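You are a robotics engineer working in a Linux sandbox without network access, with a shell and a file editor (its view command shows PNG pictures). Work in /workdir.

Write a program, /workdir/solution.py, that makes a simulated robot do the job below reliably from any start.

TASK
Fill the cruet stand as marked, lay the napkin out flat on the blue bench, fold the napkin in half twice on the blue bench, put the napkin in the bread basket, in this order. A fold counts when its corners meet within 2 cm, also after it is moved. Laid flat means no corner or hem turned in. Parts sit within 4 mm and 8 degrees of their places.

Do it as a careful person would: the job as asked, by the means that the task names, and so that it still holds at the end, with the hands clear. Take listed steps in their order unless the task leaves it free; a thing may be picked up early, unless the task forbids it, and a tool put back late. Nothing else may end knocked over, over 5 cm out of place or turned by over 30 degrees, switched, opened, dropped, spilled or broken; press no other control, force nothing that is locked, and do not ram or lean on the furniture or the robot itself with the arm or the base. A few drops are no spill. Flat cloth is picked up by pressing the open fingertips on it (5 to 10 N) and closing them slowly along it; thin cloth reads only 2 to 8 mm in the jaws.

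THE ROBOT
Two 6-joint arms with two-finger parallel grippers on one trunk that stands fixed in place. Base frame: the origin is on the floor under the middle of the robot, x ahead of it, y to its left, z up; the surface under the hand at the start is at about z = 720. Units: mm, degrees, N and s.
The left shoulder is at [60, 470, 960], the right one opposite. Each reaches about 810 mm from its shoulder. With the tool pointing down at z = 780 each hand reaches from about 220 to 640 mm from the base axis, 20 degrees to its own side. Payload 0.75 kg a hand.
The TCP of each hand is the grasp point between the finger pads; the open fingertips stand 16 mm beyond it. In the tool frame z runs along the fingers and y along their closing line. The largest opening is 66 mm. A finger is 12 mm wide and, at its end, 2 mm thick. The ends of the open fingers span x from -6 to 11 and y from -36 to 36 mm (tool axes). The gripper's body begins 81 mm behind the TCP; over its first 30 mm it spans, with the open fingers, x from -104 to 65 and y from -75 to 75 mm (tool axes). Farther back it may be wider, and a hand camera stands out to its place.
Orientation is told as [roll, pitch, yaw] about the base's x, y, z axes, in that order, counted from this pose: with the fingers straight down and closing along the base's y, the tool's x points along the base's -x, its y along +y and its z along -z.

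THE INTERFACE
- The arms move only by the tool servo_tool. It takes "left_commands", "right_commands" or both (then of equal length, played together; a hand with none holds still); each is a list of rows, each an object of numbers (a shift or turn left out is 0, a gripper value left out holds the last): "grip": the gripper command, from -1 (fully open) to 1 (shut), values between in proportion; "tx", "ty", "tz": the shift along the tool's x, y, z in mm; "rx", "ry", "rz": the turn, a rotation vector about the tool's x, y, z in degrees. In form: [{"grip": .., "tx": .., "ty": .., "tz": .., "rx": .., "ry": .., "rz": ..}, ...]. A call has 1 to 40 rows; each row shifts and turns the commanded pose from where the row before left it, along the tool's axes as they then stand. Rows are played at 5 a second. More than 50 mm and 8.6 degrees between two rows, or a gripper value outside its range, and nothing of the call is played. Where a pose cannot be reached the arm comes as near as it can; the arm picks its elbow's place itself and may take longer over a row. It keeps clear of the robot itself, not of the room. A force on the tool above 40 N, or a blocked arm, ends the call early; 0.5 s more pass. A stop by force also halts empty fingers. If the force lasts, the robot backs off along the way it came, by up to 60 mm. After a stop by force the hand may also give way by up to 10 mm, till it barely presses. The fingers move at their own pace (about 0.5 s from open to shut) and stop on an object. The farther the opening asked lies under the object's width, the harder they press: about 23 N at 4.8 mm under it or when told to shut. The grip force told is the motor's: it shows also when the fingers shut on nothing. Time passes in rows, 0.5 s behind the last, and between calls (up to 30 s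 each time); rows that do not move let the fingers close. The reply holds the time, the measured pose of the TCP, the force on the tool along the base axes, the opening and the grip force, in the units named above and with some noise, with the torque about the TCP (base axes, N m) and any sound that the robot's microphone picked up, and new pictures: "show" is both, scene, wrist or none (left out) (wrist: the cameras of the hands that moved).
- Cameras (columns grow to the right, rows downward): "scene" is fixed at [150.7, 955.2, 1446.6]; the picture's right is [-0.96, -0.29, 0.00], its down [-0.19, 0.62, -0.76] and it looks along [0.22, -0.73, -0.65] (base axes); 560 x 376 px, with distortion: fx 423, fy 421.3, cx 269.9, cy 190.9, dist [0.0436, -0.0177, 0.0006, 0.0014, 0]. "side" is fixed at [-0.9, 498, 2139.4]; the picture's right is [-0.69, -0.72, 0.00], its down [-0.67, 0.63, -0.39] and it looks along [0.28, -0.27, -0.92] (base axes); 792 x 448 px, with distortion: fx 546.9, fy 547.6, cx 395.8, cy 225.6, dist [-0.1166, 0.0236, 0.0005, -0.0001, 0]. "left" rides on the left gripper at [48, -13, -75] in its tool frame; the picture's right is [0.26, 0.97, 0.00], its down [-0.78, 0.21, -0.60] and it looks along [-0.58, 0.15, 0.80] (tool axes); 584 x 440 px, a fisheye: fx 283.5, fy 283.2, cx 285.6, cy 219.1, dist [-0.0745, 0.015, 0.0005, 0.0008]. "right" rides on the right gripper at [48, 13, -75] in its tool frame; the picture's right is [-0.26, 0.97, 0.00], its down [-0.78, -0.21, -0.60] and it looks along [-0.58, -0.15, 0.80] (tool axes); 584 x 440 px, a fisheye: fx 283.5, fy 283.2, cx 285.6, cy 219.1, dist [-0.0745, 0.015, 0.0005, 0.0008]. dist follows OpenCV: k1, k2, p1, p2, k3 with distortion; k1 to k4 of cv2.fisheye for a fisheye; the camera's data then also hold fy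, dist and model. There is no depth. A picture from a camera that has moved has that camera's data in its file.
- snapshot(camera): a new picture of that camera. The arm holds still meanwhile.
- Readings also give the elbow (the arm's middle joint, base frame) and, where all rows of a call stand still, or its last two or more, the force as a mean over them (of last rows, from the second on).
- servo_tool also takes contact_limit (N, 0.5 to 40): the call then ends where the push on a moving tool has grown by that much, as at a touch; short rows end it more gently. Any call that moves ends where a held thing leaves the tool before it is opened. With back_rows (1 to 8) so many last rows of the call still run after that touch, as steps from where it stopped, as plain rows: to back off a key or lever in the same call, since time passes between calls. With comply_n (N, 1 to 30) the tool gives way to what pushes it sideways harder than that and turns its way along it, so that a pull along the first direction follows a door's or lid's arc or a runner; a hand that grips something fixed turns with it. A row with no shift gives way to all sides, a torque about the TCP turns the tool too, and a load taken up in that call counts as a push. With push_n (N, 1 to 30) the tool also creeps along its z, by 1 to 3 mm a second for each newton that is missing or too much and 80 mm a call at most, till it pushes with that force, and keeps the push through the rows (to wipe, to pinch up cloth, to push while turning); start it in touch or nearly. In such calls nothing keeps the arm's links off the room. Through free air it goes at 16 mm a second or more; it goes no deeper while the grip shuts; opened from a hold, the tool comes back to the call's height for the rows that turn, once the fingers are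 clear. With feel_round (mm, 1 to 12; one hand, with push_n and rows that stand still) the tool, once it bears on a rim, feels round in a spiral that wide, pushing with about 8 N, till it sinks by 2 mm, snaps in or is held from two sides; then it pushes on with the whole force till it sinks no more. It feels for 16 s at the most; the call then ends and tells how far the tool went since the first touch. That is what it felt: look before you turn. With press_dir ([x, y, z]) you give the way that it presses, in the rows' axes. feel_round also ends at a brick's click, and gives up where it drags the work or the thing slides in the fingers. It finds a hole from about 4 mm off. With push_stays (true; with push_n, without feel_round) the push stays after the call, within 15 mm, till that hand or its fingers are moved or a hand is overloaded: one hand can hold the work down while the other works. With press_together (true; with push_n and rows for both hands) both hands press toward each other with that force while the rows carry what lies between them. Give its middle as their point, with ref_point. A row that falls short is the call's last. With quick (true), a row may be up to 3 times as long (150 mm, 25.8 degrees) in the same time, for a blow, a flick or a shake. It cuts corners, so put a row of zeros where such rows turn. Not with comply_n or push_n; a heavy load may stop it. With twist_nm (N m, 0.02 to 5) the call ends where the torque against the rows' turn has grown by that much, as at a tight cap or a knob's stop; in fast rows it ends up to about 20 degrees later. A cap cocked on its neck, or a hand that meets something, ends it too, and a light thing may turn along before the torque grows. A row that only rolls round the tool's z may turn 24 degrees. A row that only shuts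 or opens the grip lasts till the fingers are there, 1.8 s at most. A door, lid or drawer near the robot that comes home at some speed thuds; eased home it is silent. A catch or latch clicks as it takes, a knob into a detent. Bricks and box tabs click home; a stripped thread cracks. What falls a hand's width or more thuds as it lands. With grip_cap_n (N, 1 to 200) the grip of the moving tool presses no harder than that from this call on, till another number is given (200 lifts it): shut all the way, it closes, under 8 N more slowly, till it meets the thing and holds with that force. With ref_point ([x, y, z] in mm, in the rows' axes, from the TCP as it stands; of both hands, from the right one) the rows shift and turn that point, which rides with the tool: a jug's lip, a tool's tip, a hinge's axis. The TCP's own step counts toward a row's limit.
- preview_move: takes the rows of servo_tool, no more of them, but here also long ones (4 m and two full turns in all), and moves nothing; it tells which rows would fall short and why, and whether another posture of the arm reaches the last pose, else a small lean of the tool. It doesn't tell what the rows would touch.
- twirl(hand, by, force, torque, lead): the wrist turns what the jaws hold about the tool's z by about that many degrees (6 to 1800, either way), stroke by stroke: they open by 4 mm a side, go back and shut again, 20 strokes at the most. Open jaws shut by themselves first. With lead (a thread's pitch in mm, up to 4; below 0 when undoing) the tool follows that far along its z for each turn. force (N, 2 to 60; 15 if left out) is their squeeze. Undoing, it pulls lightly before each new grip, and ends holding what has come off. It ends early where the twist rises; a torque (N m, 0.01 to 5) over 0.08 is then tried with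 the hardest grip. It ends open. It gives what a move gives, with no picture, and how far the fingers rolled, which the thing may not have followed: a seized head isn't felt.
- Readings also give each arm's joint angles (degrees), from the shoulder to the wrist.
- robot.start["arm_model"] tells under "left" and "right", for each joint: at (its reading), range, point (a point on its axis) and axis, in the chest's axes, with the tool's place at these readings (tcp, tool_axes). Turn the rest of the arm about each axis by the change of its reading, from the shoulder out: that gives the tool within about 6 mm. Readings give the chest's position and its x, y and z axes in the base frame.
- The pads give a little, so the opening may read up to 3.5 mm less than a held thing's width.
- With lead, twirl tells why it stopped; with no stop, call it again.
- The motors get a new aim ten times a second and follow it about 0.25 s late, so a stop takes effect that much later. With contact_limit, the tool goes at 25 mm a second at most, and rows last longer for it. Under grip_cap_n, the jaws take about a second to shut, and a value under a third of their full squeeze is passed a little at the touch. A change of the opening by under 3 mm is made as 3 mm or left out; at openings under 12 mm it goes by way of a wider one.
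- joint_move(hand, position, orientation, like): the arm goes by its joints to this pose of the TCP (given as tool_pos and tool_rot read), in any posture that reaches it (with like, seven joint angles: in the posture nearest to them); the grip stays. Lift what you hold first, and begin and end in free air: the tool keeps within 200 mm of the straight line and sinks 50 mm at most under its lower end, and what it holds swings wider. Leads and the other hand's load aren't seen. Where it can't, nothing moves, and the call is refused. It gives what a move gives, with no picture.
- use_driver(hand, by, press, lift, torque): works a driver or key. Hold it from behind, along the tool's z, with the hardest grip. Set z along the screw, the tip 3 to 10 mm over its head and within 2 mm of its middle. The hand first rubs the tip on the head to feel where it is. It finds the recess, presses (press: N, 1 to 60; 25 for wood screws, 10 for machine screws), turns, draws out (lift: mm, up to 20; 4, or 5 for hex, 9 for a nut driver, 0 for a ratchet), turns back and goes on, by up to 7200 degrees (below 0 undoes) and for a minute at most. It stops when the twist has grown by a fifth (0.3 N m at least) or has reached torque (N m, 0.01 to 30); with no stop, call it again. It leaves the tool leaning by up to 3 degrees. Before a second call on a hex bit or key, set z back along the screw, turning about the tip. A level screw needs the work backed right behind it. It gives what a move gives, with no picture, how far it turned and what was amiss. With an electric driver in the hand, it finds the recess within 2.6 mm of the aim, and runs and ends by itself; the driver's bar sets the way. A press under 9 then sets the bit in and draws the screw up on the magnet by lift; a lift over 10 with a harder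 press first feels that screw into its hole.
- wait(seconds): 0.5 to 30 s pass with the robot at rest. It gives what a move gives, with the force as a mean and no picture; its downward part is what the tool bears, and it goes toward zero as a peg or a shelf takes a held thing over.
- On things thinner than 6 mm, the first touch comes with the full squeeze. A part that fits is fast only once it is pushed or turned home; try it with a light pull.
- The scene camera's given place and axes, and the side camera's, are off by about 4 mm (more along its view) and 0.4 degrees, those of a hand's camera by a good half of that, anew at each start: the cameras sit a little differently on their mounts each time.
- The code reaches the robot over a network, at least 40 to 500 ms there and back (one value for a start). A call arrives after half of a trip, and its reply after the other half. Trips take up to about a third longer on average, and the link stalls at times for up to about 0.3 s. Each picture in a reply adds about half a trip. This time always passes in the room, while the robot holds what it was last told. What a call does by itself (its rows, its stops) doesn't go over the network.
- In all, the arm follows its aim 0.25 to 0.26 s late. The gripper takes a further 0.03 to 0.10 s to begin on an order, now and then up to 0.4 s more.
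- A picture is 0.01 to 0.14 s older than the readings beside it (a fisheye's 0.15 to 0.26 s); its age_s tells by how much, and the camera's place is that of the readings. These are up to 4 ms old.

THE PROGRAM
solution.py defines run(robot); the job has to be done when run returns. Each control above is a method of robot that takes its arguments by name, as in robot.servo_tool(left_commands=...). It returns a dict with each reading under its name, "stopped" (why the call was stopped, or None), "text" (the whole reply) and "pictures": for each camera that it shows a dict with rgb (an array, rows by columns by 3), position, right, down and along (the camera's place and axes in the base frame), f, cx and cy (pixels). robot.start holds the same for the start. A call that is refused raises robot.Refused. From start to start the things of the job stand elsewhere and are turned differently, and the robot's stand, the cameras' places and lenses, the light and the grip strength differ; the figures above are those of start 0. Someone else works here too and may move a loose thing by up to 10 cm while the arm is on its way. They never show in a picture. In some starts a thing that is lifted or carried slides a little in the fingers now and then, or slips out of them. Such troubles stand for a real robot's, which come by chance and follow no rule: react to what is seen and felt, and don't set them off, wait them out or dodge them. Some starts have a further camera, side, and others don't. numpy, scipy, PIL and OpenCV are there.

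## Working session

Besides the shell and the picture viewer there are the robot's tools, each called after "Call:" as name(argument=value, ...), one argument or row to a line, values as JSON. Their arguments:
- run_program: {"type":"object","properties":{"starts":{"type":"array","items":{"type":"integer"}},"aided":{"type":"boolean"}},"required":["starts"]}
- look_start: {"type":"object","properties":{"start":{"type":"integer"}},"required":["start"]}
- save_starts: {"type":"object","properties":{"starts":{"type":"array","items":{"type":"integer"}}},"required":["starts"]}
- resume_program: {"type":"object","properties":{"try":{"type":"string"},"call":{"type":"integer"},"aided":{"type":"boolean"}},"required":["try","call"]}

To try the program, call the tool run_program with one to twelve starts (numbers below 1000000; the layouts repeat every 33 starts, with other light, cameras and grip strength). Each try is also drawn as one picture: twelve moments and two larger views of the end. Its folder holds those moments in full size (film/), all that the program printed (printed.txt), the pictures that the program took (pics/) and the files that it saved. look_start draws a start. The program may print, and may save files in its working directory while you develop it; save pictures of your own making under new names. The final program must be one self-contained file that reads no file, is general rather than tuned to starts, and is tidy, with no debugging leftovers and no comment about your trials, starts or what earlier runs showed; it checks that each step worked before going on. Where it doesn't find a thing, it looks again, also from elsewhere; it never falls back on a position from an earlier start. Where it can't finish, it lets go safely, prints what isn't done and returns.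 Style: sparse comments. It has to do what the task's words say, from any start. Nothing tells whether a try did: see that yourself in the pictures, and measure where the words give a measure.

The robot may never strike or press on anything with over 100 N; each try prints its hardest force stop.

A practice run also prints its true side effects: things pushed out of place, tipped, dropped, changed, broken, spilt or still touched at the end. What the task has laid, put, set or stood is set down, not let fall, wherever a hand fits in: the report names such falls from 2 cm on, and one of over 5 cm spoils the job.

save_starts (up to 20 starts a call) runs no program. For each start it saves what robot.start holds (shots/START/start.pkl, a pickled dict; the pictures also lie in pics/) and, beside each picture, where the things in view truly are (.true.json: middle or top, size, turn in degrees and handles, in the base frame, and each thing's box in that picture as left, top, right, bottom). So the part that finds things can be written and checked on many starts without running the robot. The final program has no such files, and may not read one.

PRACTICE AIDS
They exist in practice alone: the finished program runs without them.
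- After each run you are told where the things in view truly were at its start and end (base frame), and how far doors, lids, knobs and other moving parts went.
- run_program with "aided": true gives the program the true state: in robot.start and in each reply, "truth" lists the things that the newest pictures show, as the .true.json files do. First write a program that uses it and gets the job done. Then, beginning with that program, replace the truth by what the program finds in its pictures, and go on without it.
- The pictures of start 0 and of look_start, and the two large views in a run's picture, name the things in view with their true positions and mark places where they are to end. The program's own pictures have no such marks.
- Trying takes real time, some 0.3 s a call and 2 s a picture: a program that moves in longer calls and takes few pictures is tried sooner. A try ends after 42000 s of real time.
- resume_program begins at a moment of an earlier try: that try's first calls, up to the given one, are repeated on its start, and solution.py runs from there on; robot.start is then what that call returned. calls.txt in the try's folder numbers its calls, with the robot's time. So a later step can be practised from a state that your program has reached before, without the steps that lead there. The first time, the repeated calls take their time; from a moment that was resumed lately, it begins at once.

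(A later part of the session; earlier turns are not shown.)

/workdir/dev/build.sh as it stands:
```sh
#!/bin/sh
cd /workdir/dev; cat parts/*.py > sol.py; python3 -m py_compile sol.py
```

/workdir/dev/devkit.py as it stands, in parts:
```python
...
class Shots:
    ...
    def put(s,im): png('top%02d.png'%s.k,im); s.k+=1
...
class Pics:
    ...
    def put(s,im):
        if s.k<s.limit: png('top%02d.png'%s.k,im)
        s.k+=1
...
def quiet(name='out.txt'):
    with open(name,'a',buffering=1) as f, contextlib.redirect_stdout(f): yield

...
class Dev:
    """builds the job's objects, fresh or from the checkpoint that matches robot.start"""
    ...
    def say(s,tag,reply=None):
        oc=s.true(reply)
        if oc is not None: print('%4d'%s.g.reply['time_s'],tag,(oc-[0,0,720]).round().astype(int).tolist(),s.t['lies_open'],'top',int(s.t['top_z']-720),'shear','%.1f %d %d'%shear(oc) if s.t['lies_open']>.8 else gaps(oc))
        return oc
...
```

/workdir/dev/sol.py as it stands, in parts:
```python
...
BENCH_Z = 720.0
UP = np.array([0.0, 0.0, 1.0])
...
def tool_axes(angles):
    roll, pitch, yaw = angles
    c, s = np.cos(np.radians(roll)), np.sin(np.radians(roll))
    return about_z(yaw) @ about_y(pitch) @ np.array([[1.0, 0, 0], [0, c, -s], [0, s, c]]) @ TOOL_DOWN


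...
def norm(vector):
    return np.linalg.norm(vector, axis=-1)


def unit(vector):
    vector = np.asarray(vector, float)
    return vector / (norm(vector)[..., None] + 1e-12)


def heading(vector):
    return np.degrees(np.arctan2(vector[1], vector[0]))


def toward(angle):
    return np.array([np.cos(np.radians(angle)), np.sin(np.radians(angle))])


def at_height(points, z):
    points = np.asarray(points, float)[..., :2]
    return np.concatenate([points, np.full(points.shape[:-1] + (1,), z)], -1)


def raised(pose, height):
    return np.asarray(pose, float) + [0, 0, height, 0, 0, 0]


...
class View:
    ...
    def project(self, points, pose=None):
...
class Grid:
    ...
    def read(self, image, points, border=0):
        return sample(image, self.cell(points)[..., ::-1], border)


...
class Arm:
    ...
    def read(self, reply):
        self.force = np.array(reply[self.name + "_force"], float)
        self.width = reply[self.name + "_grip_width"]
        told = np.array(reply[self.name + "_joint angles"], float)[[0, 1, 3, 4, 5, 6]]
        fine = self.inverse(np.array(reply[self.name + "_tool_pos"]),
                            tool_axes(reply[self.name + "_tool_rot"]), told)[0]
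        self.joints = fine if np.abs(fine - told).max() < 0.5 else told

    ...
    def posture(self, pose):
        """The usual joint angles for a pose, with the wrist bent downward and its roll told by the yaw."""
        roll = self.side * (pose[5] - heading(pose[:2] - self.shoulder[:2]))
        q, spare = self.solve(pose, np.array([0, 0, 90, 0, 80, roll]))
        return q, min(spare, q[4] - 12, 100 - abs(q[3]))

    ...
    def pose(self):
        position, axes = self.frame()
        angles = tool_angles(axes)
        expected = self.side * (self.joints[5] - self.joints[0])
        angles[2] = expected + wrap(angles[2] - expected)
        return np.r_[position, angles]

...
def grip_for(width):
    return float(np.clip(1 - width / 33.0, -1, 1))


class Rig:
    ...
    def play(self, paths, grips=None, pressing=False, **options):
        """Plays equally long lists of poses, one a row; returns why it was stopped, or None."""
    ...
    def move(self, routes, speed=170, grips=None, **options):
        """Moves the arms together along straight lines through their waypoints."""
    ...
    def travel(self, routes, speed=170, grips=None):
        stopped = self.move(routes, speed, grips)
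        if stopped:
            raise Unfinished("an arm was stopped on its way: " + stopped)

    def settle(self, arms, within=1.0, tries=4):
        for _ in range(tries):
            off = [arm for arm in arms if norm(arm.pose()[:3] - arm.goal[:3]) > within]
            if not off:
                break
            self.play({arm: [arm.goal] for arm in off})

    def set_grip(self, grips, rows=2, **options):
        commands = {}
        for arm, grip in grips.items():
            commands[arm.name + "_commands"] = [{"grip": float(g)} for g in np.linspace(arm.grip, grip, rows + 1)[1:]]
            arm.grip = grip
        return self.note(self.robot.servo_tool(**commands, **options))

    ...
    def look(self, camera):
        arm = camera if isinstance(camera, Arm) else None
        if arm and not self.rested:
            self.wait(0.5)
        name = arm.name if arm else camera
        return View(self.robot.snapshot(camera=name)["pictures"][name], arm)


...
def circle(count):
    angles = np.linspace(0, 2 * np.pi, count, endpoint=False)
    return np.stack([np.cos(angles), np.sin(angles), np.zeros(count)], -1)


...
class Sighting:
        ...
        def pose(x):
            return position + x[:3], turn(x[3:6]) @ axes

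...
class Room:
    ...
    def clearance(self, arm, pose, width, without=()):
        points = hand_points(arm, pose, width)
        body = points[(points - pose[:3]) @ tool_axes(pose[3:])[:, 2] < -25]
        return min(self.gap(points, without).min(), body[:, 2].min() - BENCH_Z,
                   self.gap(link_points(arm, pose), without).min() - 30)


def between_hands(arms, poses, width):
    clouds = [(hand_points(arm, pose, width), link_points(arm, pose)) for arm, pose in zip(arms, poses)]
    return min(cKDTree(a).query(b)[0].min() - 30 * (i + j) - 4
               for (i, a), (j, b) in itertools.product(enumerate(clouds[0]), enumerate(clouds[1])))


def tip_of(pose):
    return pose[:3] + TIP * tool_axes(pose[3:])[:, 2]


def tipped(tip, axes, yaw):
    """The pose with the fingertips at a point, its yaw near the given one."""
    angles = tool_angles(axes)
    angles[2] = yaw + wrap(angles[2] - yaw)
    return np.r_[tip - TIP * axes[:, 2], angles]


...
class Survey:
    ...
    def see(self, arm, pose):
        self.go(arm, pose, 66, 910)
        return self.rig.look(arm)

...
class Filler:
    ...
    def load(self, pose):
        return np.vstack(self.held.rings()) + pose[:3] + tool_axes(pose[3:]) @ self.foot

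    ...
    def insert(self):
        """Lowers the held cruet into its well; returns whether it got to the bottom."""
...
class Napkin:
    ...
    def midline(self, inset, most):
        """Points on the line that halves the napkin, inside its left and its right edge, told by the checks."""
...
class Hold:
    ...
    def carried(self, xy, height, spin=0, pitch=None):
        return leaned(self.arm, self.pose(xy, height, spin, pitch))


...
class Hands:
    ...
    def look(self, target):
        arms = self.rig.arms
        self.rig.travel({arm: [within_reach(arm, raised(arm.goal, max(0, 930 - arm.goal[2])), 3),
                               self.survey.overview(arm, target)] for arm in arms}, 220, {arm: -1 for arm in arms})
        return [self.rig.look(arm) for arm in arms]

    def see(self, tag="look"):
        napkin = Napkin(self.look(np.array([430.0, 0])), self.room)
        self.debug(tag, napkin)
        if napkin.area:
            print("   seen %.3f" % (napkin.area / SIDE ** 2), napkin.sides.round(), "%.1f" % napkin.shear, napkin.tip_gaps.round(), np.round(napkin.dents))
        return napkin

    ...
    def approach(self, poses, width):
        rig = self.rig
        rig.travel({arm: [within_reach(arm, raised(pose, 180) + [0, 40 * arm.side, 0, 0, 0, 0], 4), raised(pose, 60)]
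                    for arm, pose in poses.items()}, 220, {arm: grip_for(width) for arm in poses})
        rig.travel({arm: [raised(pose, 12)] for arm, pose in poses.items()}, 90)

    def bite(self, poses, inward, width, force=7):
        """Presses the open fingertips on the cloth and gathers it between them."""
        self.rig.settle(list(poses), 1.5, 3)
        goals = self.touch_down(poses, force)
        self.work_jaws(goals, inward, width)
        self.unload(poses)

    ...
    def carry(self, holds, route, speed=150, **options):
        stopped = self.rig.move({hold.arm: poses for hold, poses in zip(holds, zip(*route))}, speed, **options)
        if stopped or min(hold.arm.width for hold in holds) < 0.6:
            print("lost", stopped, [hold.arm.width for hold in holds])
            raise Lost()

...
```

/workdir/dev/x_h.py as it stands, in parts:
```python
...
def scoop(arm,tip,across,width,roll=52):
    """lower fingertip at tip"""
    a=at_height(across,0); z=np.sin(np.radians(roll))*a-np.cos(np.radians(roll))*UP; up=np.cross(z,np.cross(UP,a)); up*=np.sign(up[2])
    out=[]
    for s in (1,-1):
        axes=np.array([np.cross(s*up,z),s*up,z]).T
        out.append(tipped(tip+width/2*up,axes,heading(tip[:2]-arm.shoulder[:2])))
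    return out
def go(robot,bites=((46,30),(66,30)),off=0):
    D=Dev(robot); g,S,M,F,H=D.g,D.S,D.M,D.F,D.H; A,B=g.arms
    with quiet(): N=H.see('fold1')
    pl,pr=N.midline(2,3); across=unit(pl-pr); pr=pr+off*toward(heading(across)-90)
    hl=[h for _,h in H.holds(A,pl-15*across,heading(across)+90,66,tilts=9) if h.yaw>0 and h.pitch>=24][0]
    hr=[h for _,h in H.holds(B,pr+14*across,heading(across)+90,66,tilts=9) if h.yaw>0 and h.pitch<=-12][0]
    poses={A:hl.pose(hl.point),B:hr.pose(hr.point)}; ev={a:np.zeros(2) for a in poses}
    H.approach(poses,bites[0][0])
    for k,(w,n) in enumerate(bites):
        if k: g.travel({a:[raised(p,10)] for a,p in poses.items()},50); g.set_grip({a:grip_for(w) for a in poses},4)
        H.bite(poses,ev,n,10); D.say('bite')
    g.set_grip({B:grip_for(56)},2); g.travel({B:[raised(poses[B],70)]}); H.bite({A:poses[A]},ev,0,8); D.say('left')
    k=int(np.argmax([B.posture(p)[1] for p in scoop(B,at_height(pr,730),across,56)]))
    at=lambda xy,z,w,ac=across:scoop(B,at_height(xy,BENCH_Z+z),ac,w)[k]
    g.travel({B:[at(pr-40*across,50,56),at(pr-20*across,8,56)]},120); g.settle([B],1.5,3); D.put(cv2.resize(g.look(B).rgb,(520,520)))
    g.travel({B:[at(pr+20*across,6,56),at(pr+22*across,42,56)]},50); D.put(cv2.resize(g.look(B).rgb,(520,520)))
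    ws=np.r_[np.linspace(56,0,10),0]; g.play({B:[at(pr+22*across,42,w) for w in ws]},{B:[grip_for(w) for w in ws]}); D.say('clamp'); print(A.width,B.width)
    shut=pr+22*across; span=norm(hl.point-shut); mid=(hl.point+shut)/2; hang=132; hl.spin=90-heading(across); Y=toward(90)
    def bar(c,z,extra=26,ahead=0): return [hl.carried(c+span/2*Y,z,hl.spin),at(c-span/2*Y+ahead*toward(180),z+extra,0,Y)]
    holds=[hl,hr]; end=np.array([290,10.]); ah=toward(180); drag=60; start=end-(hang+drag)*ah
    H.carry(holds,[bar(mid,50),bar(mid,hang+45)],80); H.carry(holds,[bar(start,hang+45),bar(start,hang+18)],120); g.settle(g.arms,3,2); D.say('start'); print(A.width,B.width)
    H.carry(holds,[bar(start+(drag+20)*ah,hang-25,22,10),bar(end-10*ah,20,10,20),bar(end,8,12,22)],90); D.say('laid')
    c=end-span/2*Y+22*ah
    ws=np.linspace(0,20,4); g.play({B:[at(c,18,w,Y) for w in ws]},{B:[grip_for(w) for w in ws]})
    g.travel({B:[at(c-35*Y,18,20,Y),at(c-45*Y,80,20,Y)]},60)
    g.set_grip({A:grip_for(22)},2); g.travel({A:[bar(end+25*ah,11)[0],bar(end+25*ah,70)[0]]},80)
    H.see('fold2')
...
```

```bash
cd /workdir/dev; cat parts/30_room.py; cat parts/50_survey.py; cat parts/52_mover.py
```

```text
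# ---------------------------------------------------------------- clearance

TIP = 16.0
TOUCH_Z = BENCH_Z + 3
DECK_EDGE, DECK_TOP = 181.0, 838.0
BASKET_HALF, BASKET_FLOOR, BASKET_RIM = 125.0, BENCH_Z + 6, BENCH_Z + 30


def box_surface(x, y, z, step):
    axes = [np.linspace(a, b, int(abs(b - a) / step) + 2) for a, b in (x, y, z)]
    points = np.stack(np.meshgrid(*axes, indexing="ij"), -1)
    inner = np.zeros(points.shape[:3], bool)
    inner[1:-1, 1:-1, 1:-1] = True
    return points[~inner]


@functools.lru_cache(None)
def hand_shape(side, width):
    """Points on the gripper in the tool frame."""
    parts = [box_surface((-28, 25), (-75, 75), (-97, -72), 14),
             box_surface((25, 65), (-26 * side, 0), (-92, -68), 14),
             box_surface((-117, -40), (-28, 28), (-137, -93), 16),
             box_surface((-40, 25), (-25, 25), (-225, -97), 20)]
    for sign, z in itertools.product((1, -1), np.linspace(-72, TIP, 12)):
        low, high, thick = (np.interp(z, (-72, -50, -25, 0, TIP), values)
                            for values in ((-28, -24, -17, -8, -6), (28, 28, 20, 13, 11), (24, 22, 15, 8, 3)))
        parts.append([[x, sign * (width / 2 + y), z] for x in np.linspace(low, high, 4) for y in (0, thick)])
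    return np.vstack(parts)


def hand_points(arm, pose, width):
    return hand_shape(arm.side, int(width)) @ tool_axes(pose[3:]).T + pose[:3]


def link_points(arm, pose):
    """Points along the middles of the forearm and the upper arm."""
    q = arm.posture(pose)[0] + arm.errors[:6]
    elbow = arm.shoulder + arm.upper * (about_z(-arm.side * q[0]) @ about_y(q[1] + arm.crank))[:, 2]
    wrist = pose[:3] - arm.hand * tool_axes(pose[3:])[:, 2]
    return np.vstack([np.linspace(wrist, elbow, 12), np.linspace(elbow, arm.shoulder, 8)[1:5]])


def outside(*depths):
    """The distance from a solid, given how far a point lies beyond each of its perpendicular bounds."""
    return (np.sqrt(sum(np.maximum(depth, 0) ** 2 for depth in depths))
            + np.minimum(functools.reduce(np.maximum, depths), 0))


def from_post(points, xy, radius, top):
    return outside(norm(points[..., :2] - xy[:2]) - radius, points[..., 2] - top)


def from_block(points, place, half, top):
    local = np.abs((points[..., :2] - place[:2]) @ about_z(place[2])[:2, :2]) - half
    return outside(local[..., 0], local[..., 1], points[..., 2] - top)


def from_stand(points, stand):
    local = (points - on_stand(stand, np.r_[HANDLE, 0])) @ about_z(stand[2])
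    ring = outside(np.abs(local[..., 0]) - 3, norm(local[..., 1:] - [0, HANDLE_TOP - 21 - STAND_TOP]) - 22)
    return np.minimum.reduce([from_block(points, stand, STAND_HALF, STAND_TOP), ring,
                              from_post(points, on_stand(stand, np.r_[HANDLE, 0]), 4, HANDLE_TOP - 20)])


class Room:
    """What is known to stand on and around the bench."""

    def __init__(self, calibration):
        self.calibration = calibration
        self.ledge, self.basket, self.loose, self.seated = None, None, {}, []

    @property
    def stand(self):
        return self.calibration.stand

    def seat(self, cruet, stand=None):
        return at_height(on_stand(self.stand if stand is None else stand, cruet.well), WELL_FLOOR)

    def feet(self, stand=None):
        return {**self.loose, **{cruet: self.seat(cruet, stand) for cruet in self.seated}}

    def hidden(self, view, margin=6, but=None, stand=None):
        """Where a picture shows fingers or cruets."""
        mask = blind(view, margin)
        for cruet, foot in self.feet(stand).items():
            for rings in cruet.rings(2) if cruet is not but else ():
                points = rings + foot
                points[:, 2] = np.maximum(points[:, 2], STAND_TOP if cruet in self.seated else 0)
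                paint_hull(mask, view, points)
        return mask

    @property
    def front(self):
        return max(self.ledge[0] - 540, DECK_EDGE)

    def before_ledge(self, points):
        return self.ledge[0] + self.ledge[1] * points[..., 1] - points[..., 0]

    def gap(self, points, without=()):
        """How far each point is from the nearest thing, the bench's top aside."""
        x, z = points[..., 0], points[..., 2]
        gaps = [outside(x - DECK_EDGE, z - DECK_TOP, DECK_TOP - 52 - z)]
        if self.ledge:
            gaps.append(self.before_ledge(points) - 4 + 0.6 * np.maximum(z - BENCH_Z - 60, 0))
        if self.basket is not None and "basket" not in without:
            gaps.append(np.maximum(from_block(points, self.basket, BASKET_HALF, BASKET_RIM),
                                   -from_block(points, self.basket, BASKET_HALF - 14, 2000)))
        if "stand" not in without:
            gaps.append(from_stand(points, self.stand))
        for cruet, foot in self.feet().items():
            if cruet not in without:
                apart = norm(points[..., :2] - foot[:2])
                gaps += [outside(apart - radius, z - foot[2] - top) for radius, top in cruet.steps]
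        return np.minimum.reduce(gaps)

    def clearance(self, arm, pose, width, without=()):
        points = hand_points(arm, pose, width)
        body = points[(points - pose[:3]) @ tool_axes(pose[3:])[:, 2] < -25]
        return min(self.gap(points, without).min(), body[:, 2].min() - BENCH_Z,
                   self.gap(link_points(arm, pose), without).min() - 30)


def between_hands(arms, poses, width):
    clouds = [(hand_points(arm, pose, width), link_points(arm, pose)) for arm, pose in zip(arms, poses)]
    return min(cKDTree(a).query(b)[0].min() - 30 * (i + j) - 4
               for (i, a), (j, b) in itertools.product(enumerate(clouds[0]), enumerate(clouds[1])))


def tip_of(pose):
    return pose[:3] + TIP * tool_axes(pose[3:])[:, 2]


def tipped(tip, axes, yaw):
    """The pose with the fingertips at a point, its yaw near the given one."""
    angles = tool_angles(axes)
    angles[2] = yaw + wrap(angles[2] - yaw)
    return np.r_[tip - TIP * axes[:, 2], angles]


def leaned(arm, pose, spare=14):
    """The pose, leaning outward about the fingertips as far as the reach asks."""
    tip, axes = tip_of(pose), tool_axes(pose[3:])
    hinge = np.cross(unit(np.r_[tip[:2] - arm.shoulder[:2], 0]), UP)
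    best = (-999, pose)
    for tilt in range(0, 46 if tip[2] < BENCH_Z + 60 else 76, 3):
        moved = tipped(tip, turn(tilt * hinge) @ axes, pose[5])
        room = arm.posture(moved)[1]
        if room > (spare if tip[2] > BENCH_Z + 120 else 5):
            return moved
        best = max(best, (room - tilt / 10, moved), key=lambda entry: entry[0])
    return best[1]


def leaning(arm, tip, yaw):
    return leaned(arm, tipped(tip, tool_axes([0, 0, yaw]), yaw))


# ---------------------------------------------------------------- looking around

def camera_on_tool(arm):
    """The hand camera's place, and the middle of its free field of view, in the tool frame."""
    return np.array([48.0, -13.0 * arm.side, -75.0]), unit([-0.2, 0.05 * arm.side, 0.98])


def viewpoint(arm, target, yaw, slant, distance):
    """The pose from which the hand's camera sees the target along a ray that leans toward yaw."""
    place, ray = camera_on_tool(arm)
    angles = np.array([0.0, 11.5 - slant, yaw])
    return np.r_[np.asarray(target) - tool_axes(angles) @ (place + distance * ray), angles]


def aimed(arm, wrist, target, roll):
    """The pose with the wrist at this point and the camera on the target, rolled about its line of sight."""
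    place, axes = camera_on_tool(arm)[0] + [0, 0, arm.hand], TOOL_DOWN
    for _ in range(8):
        line = unit(target - wrist - axes @ place)
        yaw = heading((target - wrist)[:2])
        level = about_z(yaw) @ about_y(11.5 - np.degrees(np.arctan2(line[:2] @ toward(yaw), -line[2])))
        axes = turn(roll * line) @ level @ TOOL_DOWN
    return np.r_[wrist + arm.hand * axes[:, 2], tool_angles(axes)]


def in_reach(arm, poses, spare=8):
    return all(arm.posture(pose)[1] > spare for pose in np.atleast_2d(poses))


class Survey:
    """Finds the things and calibrates the arms on the stand."""

    def __init__(self, rig):
        self.rig, self.calibration = rig, Calibration(rig.arms)
        self.room = Room(self.calibration)

    def parking(self, arm):
        return np.array([380, arm.side * 520, 1080, 0, 0, 0.0])

    def go(self, arm, pose, width=None, floor=930):
        """To a pose by a way that leads over everything on the bench."""
        route = [pose]
        if arm.goal[2] < floor - 5:
            route.insert(0, within_reach(arm, raised(arm.goal, floor - arm.goal[2]), 3))
        if pose[2] < floor - 5:
            route.insert(-1, within_reach(arm, raised(pose, floor - pose[2]), 3))
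        self.rig.travel({arm: route}, 220, width and {arm: grip_for(width)})

    def park(self, arm):
        self.go(arm, self.parking(arm))

    def see(self, arm, pose):
        self.go(arm, pose, 66, 910)
        return self.rig.look(arm)

    def see_stand(self, view, around=None):
        around = self.room.stand if around is None else around
        sighting = sight_stand(view, around, self.room.hidden(view, stand=around))
        if sighting:
            self.calibration.add(sighting)
        return sighting

    def find_stand(self, around=None):
        left, around = self.rig.left, self.room.stand if around is None else around
        places = [(320, 330), (320, 130), (320, 530), (500, 330), (500, 130), (500, 530)]
        for x, y in ([] if around is None else [np.maximum(around[:2], (300, 0))]) + places:
            view = self.see(left, within_reach(left, viewpoint(left, [x, y, STAND_TOP], 0, 11.5 + (x - 320) / 12, 400)))
            if self.see_stand(view, around):
                return view
        raise Unfinished("the cruet stand was not found")

    def calibrate(self, arm, poses, wanted):
        """Sees the stand in several postures."""
        views, seen = [], 0
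        for pose in poses:
            if seen < wanted and in_reach(arm, pose, 8):
                views.append(self.see(arm, pose))
                seen += self.see_stand(views[-1]) is not None
        if seen < 4:
            raise Unfinished("the %s hand could not see the cruet stand" % arm.name)
        return views

    def middle(self):
        return on_stand(self.calibration.stand, np.zeros(3))

    def near_poses(self, arm):
        for yaw, slant, distance in [(80, 30, 300), (140, 15, 280), (20, 0, 270), (-60, 35, 320), (-120, 25, 300),
                                     (-170, 35, 380), (-90, 5, 270), (-30, 20, 300), (40, 20, 300)]:
            options = [viewpoint(arm, self.middle(), yaw, slant + more, distance + farther)
                       for farther in range(0, 301, 30) for more in (0, 8, 16, 24, -10)]
            yield from [pose for pose in options if in_reach(arm, pose, 15) and pose[2] > 915 and pose[0] > 215][:1]

    def far_poses(self, arm):
        for azimuth, radius, z, roll in [(62, 540, 1130, 0), (68, 560, 1080, 40), (52, 560, 1090, 30),
                                         (45, 550, 1080, -25), (55, 500, 1170, -45), (66, 560, 1070, -30),
                                         (66, 500, 1200, 20), (56, 570, 1060, 0), (60, 530, 1140, 45)]:
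            wrist = np.r_[arm.shoulder[:2] + radius * toward(azimuth), z]
            yield aimed(arm, wrist, self.middle(), roll)

    def overview(self, arm, target):
        line = target[:2] - arm.shoulder[:2]
        radius = np.clip(norm(line) - 200, 220, 510)
        wrist = arm.shoulder + np.r_[radius * unit(line), min(330, np.sqrt(580 ** 2 - radius ** 2))]
        return aimed(arm, wrist, at_height(target[:2] - 50 * unit(line), BENCH_Z), 0)

    def sweep(self, shift=0):
        """Pictures of the bench around the stand."""
        left, views = self.rig.left, []
        for x, across, yaw in [(400, 160, 30), (560, 130, 0), (620, -130, -15), (450, -170, -45)]:
            target = [x - shift / 2, self.room.stand[1] + across + np.sign(across) * shift, BENCH_Z]
            pose = viewpoint(left, target, yaw + shift / 4, 28, 400)
            views.append(self.see(left, within_reach(left, np.r_[max(pose[0], 290), pose[1:]])))
        return views

    def see_basket(self):
        right, room = self.rig.right, self.room
        views = []
        for target in ([] if room.basket is None else [room.basket[:2]]) + [
                np.array([x, room.stand[1] + across]) for x, across in ((380, -580), (420, -440), (360, -720))]:
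            views.append(self.see(right, self.overview(right, target)))
            found = find_basket(views[-2:], target)
            if found is not None:
                room.basket = found
                return views
        raise Unfinished("the bread basket was not found")

    def begin(self):
        """Calibrates both arms and finds the stand, the ledge and the basket; returns the left hand's pictures."""
        (left, right), room = self.rig.arms, self.room
        self.park(right)
        views = [self.find_stand()]
        views += self.calibrate(left, self.near_poses(left), 7)
        for _ in range(3):
            places = len(self.calibration.places)
            self.park(left)
            self.calibrate(right, self.far_poses(right), 6)
            self.park(right)
            views.append(self.find_stand())
            if len(self.calibration.places) == places:
                break
            self.calibration.forget(right)
        views = [view.update() for view in views]
        for shift in (0, 80):
            views += self.sweep(shift)
            room.ledge = room.ledge or find_ledge(views[-4:] + self.see_basket())
            if room.ledge:
                self.park(right)
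                return views
        raise Unfinished("the end of the bench was not found")


def within_reach(arm, pose, spare=10):
    """The pose, drawn toward the shoulder as far as needed."""
    inward = np.r_[unit(arm.shoulder[:2] - pose[:2]), np.zeros(4)]
    for back in range(0, 300, 10):
        if in_reach(arm, pose + back * inward, spare):
            return pose + back * inward
    return pose


# ---------------------------------------------------------------- making room on the bench

ZONE = 250.0  # the napkin needs the bench clear this far to each side
LEEWAY = 40.0  # how far from its place the stand may be left


class Mover:
    """Slides the stand and the basket along the bench, and keeps count so that they can be put back."""

    def __init__(self, rig, survey):
        self.rig, self.survey, self.room = rig, survey, survey.room
        self.stand_shift, self.basket_shift = np.zeros(2), np.zeros(2)

    def draw(self, arm, pose, width, step):
        """Grips from above and draws the thing along; returns how far it went in the hand."""
        rig = self.rig
        step = np.r_[step, 0, 0, 0, 0]
        self.survey.go(arm, raised(pose, 50), width)
        rig.travel({arm: [pose]}, 60)
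        rig.settle([arm], 1.5, 3)
        rig.set_grip({arm: 1}, 4)
        start = arm.pose()
        print("draw", arm.width, step[:2])
        if 1.5 < arm.width < width - 6:
            rig.move({arm: [raised(pose + step, 1)]}, 45, pressing=True)
            rig.move({arm: [raised(arm.pose(), -1)]}, 45, pressing=True)
        moved = (arm.pose() - start)[:2]
        rig.set_grip({arm: grip_for(width)}, 4)
        rig.travel({arm: [within_reach(arm, raised(arm.goal, 60), 2)]}, 70)
        return moved

    def slide_stand(self, step):
        arm, room = self.rig.left, self.room
        ring = at_height(on_stand(room.stand, np.r_[HANDLE, 0]), HANDLE_TOP - 8)
        radial = heading(ring - arm.shoulder)
        moved = self.draw(arm, np.r_[ring, 0, 0, radial + (room.stand[2] - radial) % 180 - 90], 24, step)
        self.stand_shift += moved
        self.survey.find_stand(room.stand + np.r_[moved, 0])

    def slide_basket(self, step):
        arm, room = self.rig.right, self.room
        rim = room.basket[:2] + (BASKET_HALF - 7) * toward(room.basket[2] - 90)
        moved = self.draw(arm, np.r_[rim, BASKET_RIM + 2, 0, 0, room.basket[2]], 34, step)
        self.basket_shift += moved
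        room.basket = room.basket + np.r_[moved, 0]
        self.survey.see_basket()

    def free_step(self, step):
        """As much of a shift as the stand has room for."""
        room = self.room
        rim = on_stand(room.stand, box_surface((-85, 85), (-70, 70), (0, 0), 15))
        feet = np.array([foot + np.r_[-cruet.radius, 0, cruet.height - 30] for cruet, foot in room.feet().items()
                         if cruet in room.seated] + [rim[0]])
        points = np.vstack([rim, feet])
        gaps = [room.gap(points + np.r_[share * step, 0], ["stand"] + room.seated).min() for share in np.linspace(0, 1, 21)]
        return step * (np.argmin(np.r_[np.array(gaps) > min(8, gaps[0] - 0.5), False]) - 1) / 20

    def make_room(self):
        room, square = self.room, np.array([[1, 1, 0], [1, -1, 0], [-1, 1, 0], [-1, -1, 0]])
        for _ in range(3):
            lack = ZONE - on_stand(room.stand, square * np.r_[STAND_HALF, 0])[:, 1].min()
            if lack > 15:
                self.slide_stand(self.free_step(np.array([0, lack])))
        for _ in range(3):
            lack = ZONE + room.basket[1] + BASKET_HALF * np.abs(toward(room.basket[2])).sum()
            if lack > 15:
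                self.slide_basket(np.array([0, -lack]))

    def put_back(self):
        for _ in range(4):
            if abs(self.basket_shift[1]) > 8:
                self.survey.see_basket()
                self.slide_basket(-self.basket_shift)
        self.survey.park(self.rig.right)
        for _ in range(4):
            if abs(self.stand_shift[1]) > 8:
                self.survey.find_stand()
                self.slide_stand(self.free_step(np.array([0, -self.stand_shift[1]])))
        self.survey.park(self.rig.left)
        if norm(self.basket_shift) > 45 or norm(self.stand_shift) > 48:
            raise Unfinished("the stand or the basket is not back in its place")
```

```bash
cd /workdir/dev; ./build.sh; cat > q1.py <<'E'
from x_h import *
d=pickle.load(open(glob.glob('/workdir/runs/057_start8/ck_1408*')[0],'rb')); A,B=d['arms']; print(d['room'].ledge,d['room'].basket,d['room'].stand)
for roll in (52,45):
  for p in ([415,-100,770],[415,-62,726],[415,-50,900],[370,-50,900],[450,-50,850],[560,-50,738],[560,-100,738],[540,-50,738],[330,-50,738],[290,0,738]):
    print(roll,p,[(q[3:].round().tolist(),B.posture(q)[0].round().tolist(),round(B.posture(q)[1]),round(d['room'].clearance(B,q,56))) for q in scoop(B,np.array(p,float),toward(90),56,roll)])
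E
python3 q1.py
```

```text
(np.float64(766.0), np.float64(0.0)) [ 409.8 -372.3    0. ] [321.1 403.2 -83.5]
52 [415, -100, 770] [([52.0, 0.0, 0.0], [31.0, 38.0, 104.0, 86.0, 44.0, -42.0], 14, 60), ([-52.0, 0.0, 180.0], [31.0, 38.0, 104.0, 86.0, 44.0, -222.0], -47, 60)]
52 [415, -62, 726] [([52.0, 0.0, -0.0], [35.0, 47.0, 96.0, 91.0, 41.0, -45.0], 9, 22), ([-52.0, 0.0, 180.0], [35.0, 47.0, 96.0, 91.0, 41.0, -225.0], -50, 22)]
52 [415, -50, 900] [([52.0, 0.0, 0.0], [36.0, 26.0, 94.0, 65.0, 46.0, -10.0], 34, 194), ([-52.0, 0.0, 180.0], [36.0, 26.0, 94.0, 65.0, 46.0, -190.0], -15, 174)]
52 [370, -50, 900] [([52.0, 0.0, 0.0], [40.0, 20.0, 103.0, 70.0, 41.0, -13.0], 29, 182), ([-52.0, 0.0, 180.0], [40.0, 20.0, 103.0, 70.0, 41.0, -193.0], -18, 148)]
52 [450, -50, 850] [([52.0, 0.0, -0.0], [34.0, 35.0, 88.0, 68.0, 46.0, -15.0], 32, 146), ([-52.0, 0.0, 180.0], [34.0, 35.0, 88.0, 68.0, 46.0, -195.0], -20, 146)]
52 [560, -50, 738] [([52.0, 0.0, 0.0], [28.0, 66.0, 49.0, 62.0, 54.0, -10.0], 4, 34), ([-52.0, 0.0, 180.0], [28.0, 66.0, 49.0, 62.0, 54.0, -190.0], -15, 34)]
52 [560, -100, 738] [([52.0, 0.0, 0.0], [23.0, 61.0, 60.0, 65.0, 55.0, -19.0], 9, 34), ([-52.0, 0.0, 180.0], [23.0, 61.0, 60.0, 65.0, 55.0, -199.0], -24, 34)]
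52 [540, -50, 738] [([52.0, 0.0, 0.0], [29.0, 62.0, 58.0, 65.0, 51.0, -15.0], 8, 34), ([-52.0, 0.0, 180.0], [29.0, 62.0, 58.0, 65.0, 51.0, -195.0], -20, 34)]
52 [330, -50, 738] [([52.0, 0.0, 0.0], [44.0, 39.0, 112.0, -71.0, -35.0, 122.0], -47, 34), ([-52.0, 0.0, 180.0], [44.0, 39.0, 112.0, -71.0, -35.0, -58.0], -47, 32)]
52 [290, 0, 738] [([52.0, 0.0, 0.0], [53.0, 40.0, 109.0, -63.0, -30.0, 122.0], -42, 34), ([-52.0, 0.0, 180.0], [53.0, 40.0, 109.0, -63.0, -30.0, -58.0], -42, -8)]
45 [415, -100, 770] [([45.0, 0.0, -0.0], [33.0, 37.0, 101.0, 74.0, 40.0, -29.0], 26, 71), ([-45.0, 0.0, 180.0], [33.0, 37.0, 101.0, 74.0, 40.0, -209.0], -34, 71)]
45 [415, -62, 726] [([45.0, 0.0, -0.0], [37.0, 46.0, 94.0, 78.0, 37.0, -31.0], 22, 28), ([-45.0, 0.0, 180.0], [37.0, 46.0, 94.0, 78.0, 37.0, -211.0], -36, 28)]
45 [415, -50, 900] [([45.0, 0.0, 0.0], [38.0, 26.0, 89.0, 52.0, 47.0, 4.0], 35, 195), ([-45.0, 0.0, 180.0], [38.0, 26.0, 89.0, 52.0, 47.0, -176.0], -1, 182)]
45 [370, -50, 900] [([45.0, 0.0, -0.0], [42.0, 21.0, 98.0, 55.0, 42.0, 3.0], 30, 186), ([-45.0, 0.0, 180.0], [42.0, 21.0, 98.0, 55.0, 42.0, -177.0], -2, 157)]
45 [450, -50, 850] [([45.0, 0.0, -0.0], [36.0, 36.0, 83.0, 55.0, 46.0, -2.0], 34, 152), ([-45.0, 0.0, 180.0], [36.0, 36.0, 83.0, 55.0, 46.0, -182.0], -7, 152)]
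45 [560, -50, 738] [([45.0, 0.0, 0.0], [29.0, 67.0, 45.0, 50.0, 55.0, 1.0], 3, 40), ([-45.0, 0.0, 180.0], [29.0, 67.0, 45.0, 50.0, 55.0, -179.0], -4, 40)]
45 [560, -100, 738] [([45.0, 0.0, 0.0], [25.0, 61.0, 57.0, 54.0, 54.0, -9.0], 9, 40), ([-45.0, 0.0, 180.0], [25.0, 61.0, 57.0, 54.0, 54.0, -189.0], -14, 40)]
45 [540, -50, 738] [([45.0, 0.0, 0.0], [30.0, 62.0, 54.0, 53.0, 52.0, -4.0], 8, 40), ([-45.0, 0.0, 180.0], [30.0, 62.0, 54.0, 53.0, 52.0, -184.0], -9, 40)]
45 [330, -50, 738] [([45.0, 0.0, -0.0], [46.0, 38.0, 109.0, 96.0, 31.0, -43.0], 4, 40), ([-45.0, 0.0, 180.0], [46.0, 38.0, 109.0, 96.0, 31.0, -223.0], -48, 32)]
45 [290, 0, 738] [([45.0, 0.0, -0.0], [55.0, 39.0, 105.0, -80.0, -22.0, 140.0], -34, 40), ([-45.0, 0.0, 180.0], [55.0, 39.0, 105.0, -80.0, -22.0, -40.0], -34, -8)]
```

```bash
cd /workdir/dev; python3 - <<'E'
s=open('x_h.py').read()
s=s.replace("ahead*toward(180),z+extra","ahead*toward(0),z+extra")
s=s.replace("end=np.array([290,10.]); ah=toward(180)","end=np.array([520,10.]); ah=toward(0)")
s=s.replace("""    H.carry(holds,[bar(mid,50)""","""    print([[round(a.posture(p)[1]) for a,p in zip(g.arms,b)]+[round(between_hands(g.arms,b,4))] for b in (bar(mid,50),bar(start,hang+45),bar(end,8,12,22))])
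    H.carry(holds,[bar(mid,50)""")
s=s.replace("D.say('laid')","D.say('laid'); D.put(cv2.resize(g.look(B).rgb,(520,520)))")
open('x_h.py','w').write(s)
E
cat > /workdir/solution.py <<'E'
import sys; sys.path.insert(0,'/workdir/dev')
from x_h import *
def run(robot): go(robot)
E
```

```text
(no output)
```

Call:
resume_program(
  try="057_start8",
  call=956,
  aided=true,
)

```text
start 8: the program ran to its end; ended at 1493 s after 62 calls; force stops 0; side effects: cs basket was pushed out of place; picture: runs/071_start8/film.png
truly, at the start (base frame, mm): cruet stand middle [321.0, 403.0, 798.0], turned -84.0 degrees; oil flask middle [387.0, 566.0, 783.0], turned 9.0 degrees; vinegar flask middle [448.0, 458.0, 783.0], turned -168.0 degrees; salt shaker middle [500.0, 372.0, 752.0], turned 114.0 degrees; pepper shaker middle [546.0, 271.0, 752.0], turned 164.0 degrees; toothpick pot middle [487.0, 537.0, 753.0], turned 34.0 degrees; napkin middle [419.0, 93.0, 740.0], its own corners [[357.0, 101.0, 721.0], [449.0, 6.0, 721.0], [428.0, 176.0, 748.0], [354.0, 200.0, 721.0]], 20% lying open; blue bench top [490.0, 110.0, 720.0], turned -90.0 degrees; bread basket top [405.0, -210.0, 726.0], turned -90.0 degrees; bread basket middle [405.0, -210.0, 735.0], turned -90.0 degrees
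truly, at the end (base frame, mm): cruet stand middle [320.0, 403.0, 798.0], turned -84.0 degrees; oil flask middle [343.0, 450.0, 791.0], turned -19.0 degrees; vinegar flask middle [351.0, 364.0, 791.0], turned -156.0 degrees; salt shaker middle [276.0, 455.0, 760.0], turned 82.0 degrees; pepper shaker middle [290.0, 345.0, 760.0], turned -162.0 degrees; toothpick pot middle [283.0, 399.0, 761.0], turned 58.0 degrees; napkin middle [459.0, 21.0, 729.0], its own corners [[343.0, -4.0, 721.0], [393.0, -63.0, 724.0], [397.0, -61.0, 721.0], [412.0, 12.0, 721.0]], 27% lying open; blue bench top [490.0, 110.0, 720.0], turned -90.0 degrees; bread basket top [407.0, -373.0, 726.0], turned -90.0 degrees; bread basket middle [407.0, -373.0, 735.0], turned -90.0 degrees
midline [-0.9  1.7] [1.2 1.3]
1429 bite [[266, -84, 1], [269, -84, 6], [579, -65, 4], [581, -64, 1]] 0.47 top 19 shear {(1, 0): [3, 0, 5], (3, 2): [2, 1, -3]}
1442 bite [[283, -83, 1], [286, -81, 6], [562, -70, 4], [564, -69, 1]] 0.42 top 31 shear {(1, 0): [3, 2, 5], (3, 2): [2, 1, -3]}
1452 left [[281, -76, 1], [284, -74, 6], [565, -60, 4], [566, -61, 1]] 0.42 top 36 shear {(1, 0): [3, 2, 5], (3, 2): [1, -1, -3]}
1465 clamp [[281, -73, 1], [287, -71, 6], [563, -59, 4], [565, -60, 1]] 0.41 top 46 shear {(1, 0): [6, 2, 5], (3, 2): [2, -1, -3]}
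3.7 1.6
[[27, 15, 110], [35, 25, 110], [11, 7, 108]]
1471 start [[311, -7, 1], [317, -63, 38], [373, -60, 20], [345, -7, 1]] 0.1 top 183 shear {(1, 0): [5, -56, 37], (2, 1): [56, 2, -18], (3, 0): [34, 0, 0], (3, 1): [29, 56, -37], (3, 2): [-27, 54, -19]}
3.5 1.6
1475 laid [[347, -5, 1], [399, -65, 5], [401, -60, 1], [415, 13, 1]] 0.25 top 42 shear {(1, 0): [51, -61, 4], (2, 0): [53, -56, 0], (2, 1): [2, 5, -4], (3, 0): [68, 18, 0], (3, 1): [16, 78, -4], (3, 2): [14, 73, 0]}
1490 pic4 fold2 [[347, -4, 1], [398, -62, 4], [402, -60, 1], [416, 13, 1]] 0.27 top 33 shear {(1, 0): [50, -59, 3], (2, 0): [54, -57, 0], (2, 1): [4, 2, -3], (3, 0): [69, 17, 0], (3, 1): [18, 75, -3], (3, 2): [14, 73, 0]}
   seen 0.287 [222. 156. 171. 174.] -1.5 [37. 10.  0. 10.] [28. 11.]
```

```bash
cd /workdir/dev; cat sheet.py; python3 sheet.py 071_start8 3 460
```

```text
"""sheet.py RUN cols size [a b]: the topNN pictures of one run"""
import sys,glob,cv2,numpy as np
c,n=int(sys.argv[2]),int(sys.argv[3]); f=sorted(glob.glob('/workdir/runs/%s*/top*.png'%sys.argv[1]))
if len(sys.argv)>4: f=f[int(sys.argv[4]):int(sys.argv[5])]
ims=[cv2.imread(x) for x in f]; h=n*ims[0].shape[0]//ims[0].shape[1]
ims=[cv2.resize(i,(n,h),interpolation=cv2.INTER_AREA) for i in ims]; ims+=[ims[0]*0]*(-len(ims)%c)
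cv2.imwrite('/workdir/dev/o.png',np.vstack([np.hstack(ims[k:k+c]) for k in range(0,len(ims),c)]))
```

View /workdir/dev/o.png

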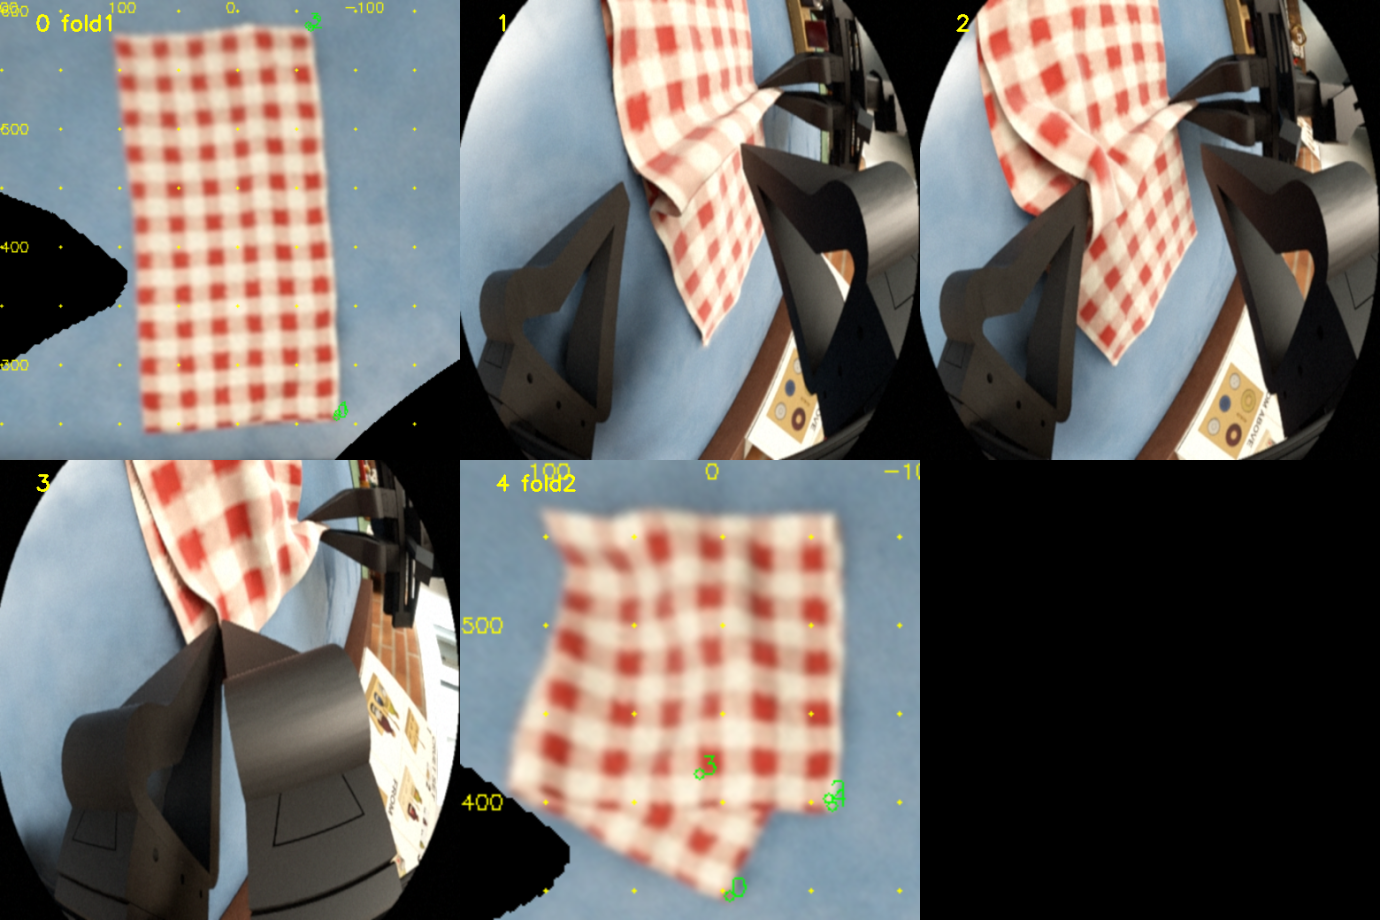

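```bash
cd /workdir/dev; cat > x_h.py <<'E'
from devkit import *
def scoop(arm,tip,across,width,roll=52):
    """lower fingertip at tip"""
    a=at_height(across,0); z=np.sin(np.radians(roll))*a-np.cos(np.radians(roll))*UP; up=np.cross(z,np.cross(UP,a)); up*=np.sign(up[2])
    axes=np.array([np.cross(up,z),up,z]).T
    return tipped(tip+width/2*up,axes,heading(tip[:2]-arm.shoulder[:2]))
def zoom(v,p,r=70):
    c=np.clip(v.project(p),r,[584-r,440-r]).astype(int); im=v.rgb.copy()
    for dz in (0,10,20): cv2.circle(im,tuple(v.project(p+dz*UP).round().astype(int).tolist()),1,(0,255,0),-1)
    return cv2.resize(np.rot90(im[c[1]-r:c[1]+r,c[0]-r:c[0]+r]),(520,520),interpolation=cv2.INTER_CUBIC)
def go(robot,bites=((46,32),),off=0,W=44):
    D=Dev(robot); g,S,M,F,H=D.g,D.S,D.M,D.F,D.H; A,B=g.arms
    with quiet(): N=H.see('fold1')
    pl,pr=N.midline(2,3); across=unit(pl-pr); pr=pr+off*toward(heading(across)-90); X=toward(heading(across)-90)
    hl=[h for _,h in H.holds(A,pl-15*across,heading(across)+90,66,tilts=9) if h.yaw>0 and h.pitch>=24][0]
    hr=[h for _,h in H.holds(B,pr+14*across,heading(across)+90,66,tilts=9) if h.yaw>0 and h.pitch<=-12][0]
    poses={A:hl.pose(hl.point),B:hr.pose(hr.point)}; ev={a:np.zeros(2) for a in poses}
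    H.approach(poses,bites[0][0])
    for k,(w,n) in enumerate(bites):
        if k: g.travel({a:[raised(p,10)] for a,p in poses.items()},50); g.set_grip({a:grip_for(w) for a in poses},4)
        H.bite(poses,ev,n,10); D.say('bite')
    g.travel({B:[raised(poses[B],70)]},grips={B:grip_for(W)})
    at=lambda xy,z,w,ac=across:scoop(B,at_height(xy,BENCH_Z+z),ac,w)
    P=at_height(pr,BENCH_Z)
    g.travel({B:[at(pr-40*across,50,W),at(pr-15*across+45*X,6,W)]},120); D.put(zoom(g.look(B),P))
    g.travel({B:[at(pr-12*across,8,W)]},120); g.settle([B],1,4); D.put(zoom(g.look(B),P))
    low=lambda:tip_of(B.pose())-B.width/2*tool_axes(B.pose()[3:])[:,1]-P
    for z in (4,2,0,-2,-4):
        g.move({B:[at(pr-12*across,z,W)]},40,pressing=True); print(z,low(),B.force)
    for y in (0,10,20):
        g.move({B:[at(pr+y*across,-2,W)]},40,pressing=True); print(y,low(),B.force)
    D.put(zoom(g.look(B),P)); D.say('in')
    g.travel({B:[at(pr+22*across,30,W)]},50); D.put(zoom(g.look(B),P+20*UP))
    ws=np.r_[np.linspace(W,0,10),0]; g.play({B:[at(pr+22*across,30,w) for w in ws]},{B:[grip_for(w) for w in ws]}); D.say('clamp'); print(A.width,B.width)
    g.travel({A:[raised(poses[A],10)]},50); g.set_grip({A:-1},4); H.bite({A:poses[A]},ev,0,8); D.say('left')
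    shut=pr+22*across; span=norm(hl.point-shut); mid=(hl.point+shut)/2; hang=132; hl.spin=90-heading(across); Y=toward(90)
    def bar(c,z,extra=26,ahead=0): return [hl.carried(c+span/2*Y,z,hl.spin),at(c-span/2*Y+ahead*toward(0),z+extra,0,Y)]
    holds=[hl,hr]; end=np.array([520,10.]); ah=toward(0); drag=60; start=end-(hang+drag)*ah
    H.carry(holds,[bar(mid,50),bar(mid,hang+45)],80); H.carry(holds,[bar(start,hang+45),bar(start,hang+18)],120); g.settle(g.arms,3,2); D.say('start'); print(A.width,B.width)
    H.carry(holds,[bar(start+(drag+20)*ah,hang-25,22,10),bar(end-10*ah,20,10,20),bar(end,8,12,22)],90); D.say('laid')
    c=end-span/2*Y+22*ah
    ws=np.linspace(0,20,4); g.play({B:[at(c,18,w,Y) for w in ws]},{B:[grip_for(w) for w in ws]})
    g.travel({B:[at(c-35*Y,18,20,Y),at(c-45*Y,80,20,Y)]},60)
    g.set_grip({A:grip_for(22)},2); g.travel({A:[bar(end+25*ah,11)[0],bar(end+25*ah,70)[0]]},80)
    H.see('fold2')
E
```

```text
(no output)
```

Call:
resume_program(
  try="057_start8",
  call=956,
  aided=true,
)

```text
start 8: the program ran to its end; ended at 1500 s after 67 calls; force stops 0; side effects: cs basket was pushed out of place; picture: runs/072_start8/film.png
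truly, at the start (base frame, mm): cruet stand middle [321.0, 403.0, 798.0], turned -84.0 degrees; oil flask middle [387.0, 566.0, 783.0], turned 9.0 degrees; vinegar flask middle [448.0, 458.0, 783.0], turned -168.0 degrees; salt shaker middle [500.0, 372.0, 752.0], turned 114.0 degrees; pepper shaker middle [546.0, 271.0, 752.0], turned 164.0 degrees; toothpick pot middle [487.0, 537.0, 753.0], turned 34.0 degrees; napkin middle [419.0, 93.0, 740.0], its own corners [[357.0, 101.0, 721.0], [449.0, 6.0, 721.0], [428.0, 176.0, 748.0], [354.0, 200.0, 721.0]], 20% lying open; blue bench top [490.0, 110.0, 720.0], turned -90.0 degrees; bread basket top [405.0, -210.0, 726.0], turned -90.0 degrees; bread basket middle [405.0, -210.0, 735.0], turned -90.0 degrees
truly, at the end (base frame, mm): cruet stand middle [320.0, 403.0, 798.0], turned -84.0 degrees; oil flask middle [343.0, 450.0, 791.0], turned -19.0 degrees; vinegar flask middle [351.0, 364.0, 791.0], turned -156.0 degrees; salt shaker middle [276.0, 455.0, 760.0], turned 82.0 degrees; pepper shaker middle [290.0, 345.0, 760.0], turned -162.0 degrees; toothpick pot middle [283.0, 399.0, 761.0], turned 58.0 degrees; napkin middle [468.0, 6.0, 724.0], its own corners [[386.0, -79.0, 721.0], [390.0, -76.0, 726.0], [421.0, -82.0, 721.0], [389.0, -66.0, 721.0]], 26% lying open; blue bench top [490.0, 110.0, 720.0], turned -90.0 degrees; bread basket top [407.0, -373.0, 726.0], turned -90.0 degrees; bread basket middle [407.0, -373.0, 735.0], turned -90.0 degrees
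midline [-0.9  1.7] [1.2 1.3]
1429 bite [[268, -87, 1], [271, -87, 6], [583, -61, 4], [585, -60, 1]] 0.48 top 19 shear {(1, 0): [3, 0, 5], (3, 2): [2, 1, -3]}
4 [ -0.5 -11.9   2. ] [-4.7 -2.2  2.3]
2 [  0.3 -11.6   0.7] [-3.9 -2.7  2.5]
0 [  0.7 -11.5   0.6] [ 0.3 -1.5  5.3]
-2 [  1.2 -11.2   0.7] [-9.1 -7.8  9.9]
-4 [  1.6 -10.9   0.7] [-11.5  -9.5  13.1]
0 [ 5.6 -5.8  0.6] [ -6.2 -13.   12.8]
10 [6.8 3.8 0.5] [ -5.5 -11.7  10.4]
20 [ 7.2 14.1  0.7] [-3.6 -9.8  9.6]
1448 in [[270, -88, 1], [273, -87, 7], [582, -61, 4], [585, -60, 1]] 0.48 top 22 shear {(1, 0): [3, 1, 6], (3, 2): [3, 1, -3]}
1453 clamp [[270, -88, 1], [274, -86, 6], [579, -63, 4], [583, -62, 1]] 0.47 top 38 shear {(1, 0): [4, 2, 5], (3, 2): [4, 1, -3]}
30.8 1.8
1474 left [[262, -57, 1], [266, -54, 6], [575, -39, 4], [579, -39, 1]] 0.44 top 34 shear {(1, 0): [4, 3, 5], (3, 2): [4, 0, -3]}
1479 start [[284, -71, 28], [279, -72, 43], [355, -74, 33], [345, -61, 12]] 0.09 top 184 shear {(1, 0): [-5, -1, 15], (2, 0): [71, -3, 5], (2, 1): [76, -2, -10], (3, 0): [61, 10, -16], (3, 1): [66, 12, -31], (3, 2): [-10, 14, -21]}
3.5 1.8
1483 laid [[391, -79, 1], [395, -75, 6], [426, -80, 1], [394, -65, 1]] 0.24 top 38 shear {(1, 0): [4, 4, 5], (2, 0): [35, -1, 0], (2, 1): [31, -5, -5], (3, 0): [3, 14, 0], (3, 1): [-1, 10, -5], (3, 2): [-32, 15, 0]}
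1498 pic5 fold2 [[391, -78, 1], [395, -75, 6], [426, -81, 1], [394, -65, 1]] 0.26 top 26 shear {(1, 0): [4, 3, 5], (2, 0): [35, -3, 0], (2, 1): [31, -6, -5], (3, 0): [3, 13, 0], (3, 1): [-1, 10, -5], (3, 2): [-32, 16, 0]}
   seen 0.270 [185. 167. 171. 166.] -1.7 [4. 2. 7. 4.] [5. 2.]
```

```bash
cd /workdir/dev; python3 sheet.py 072_start8 3 400
```

```text
(no output)
```

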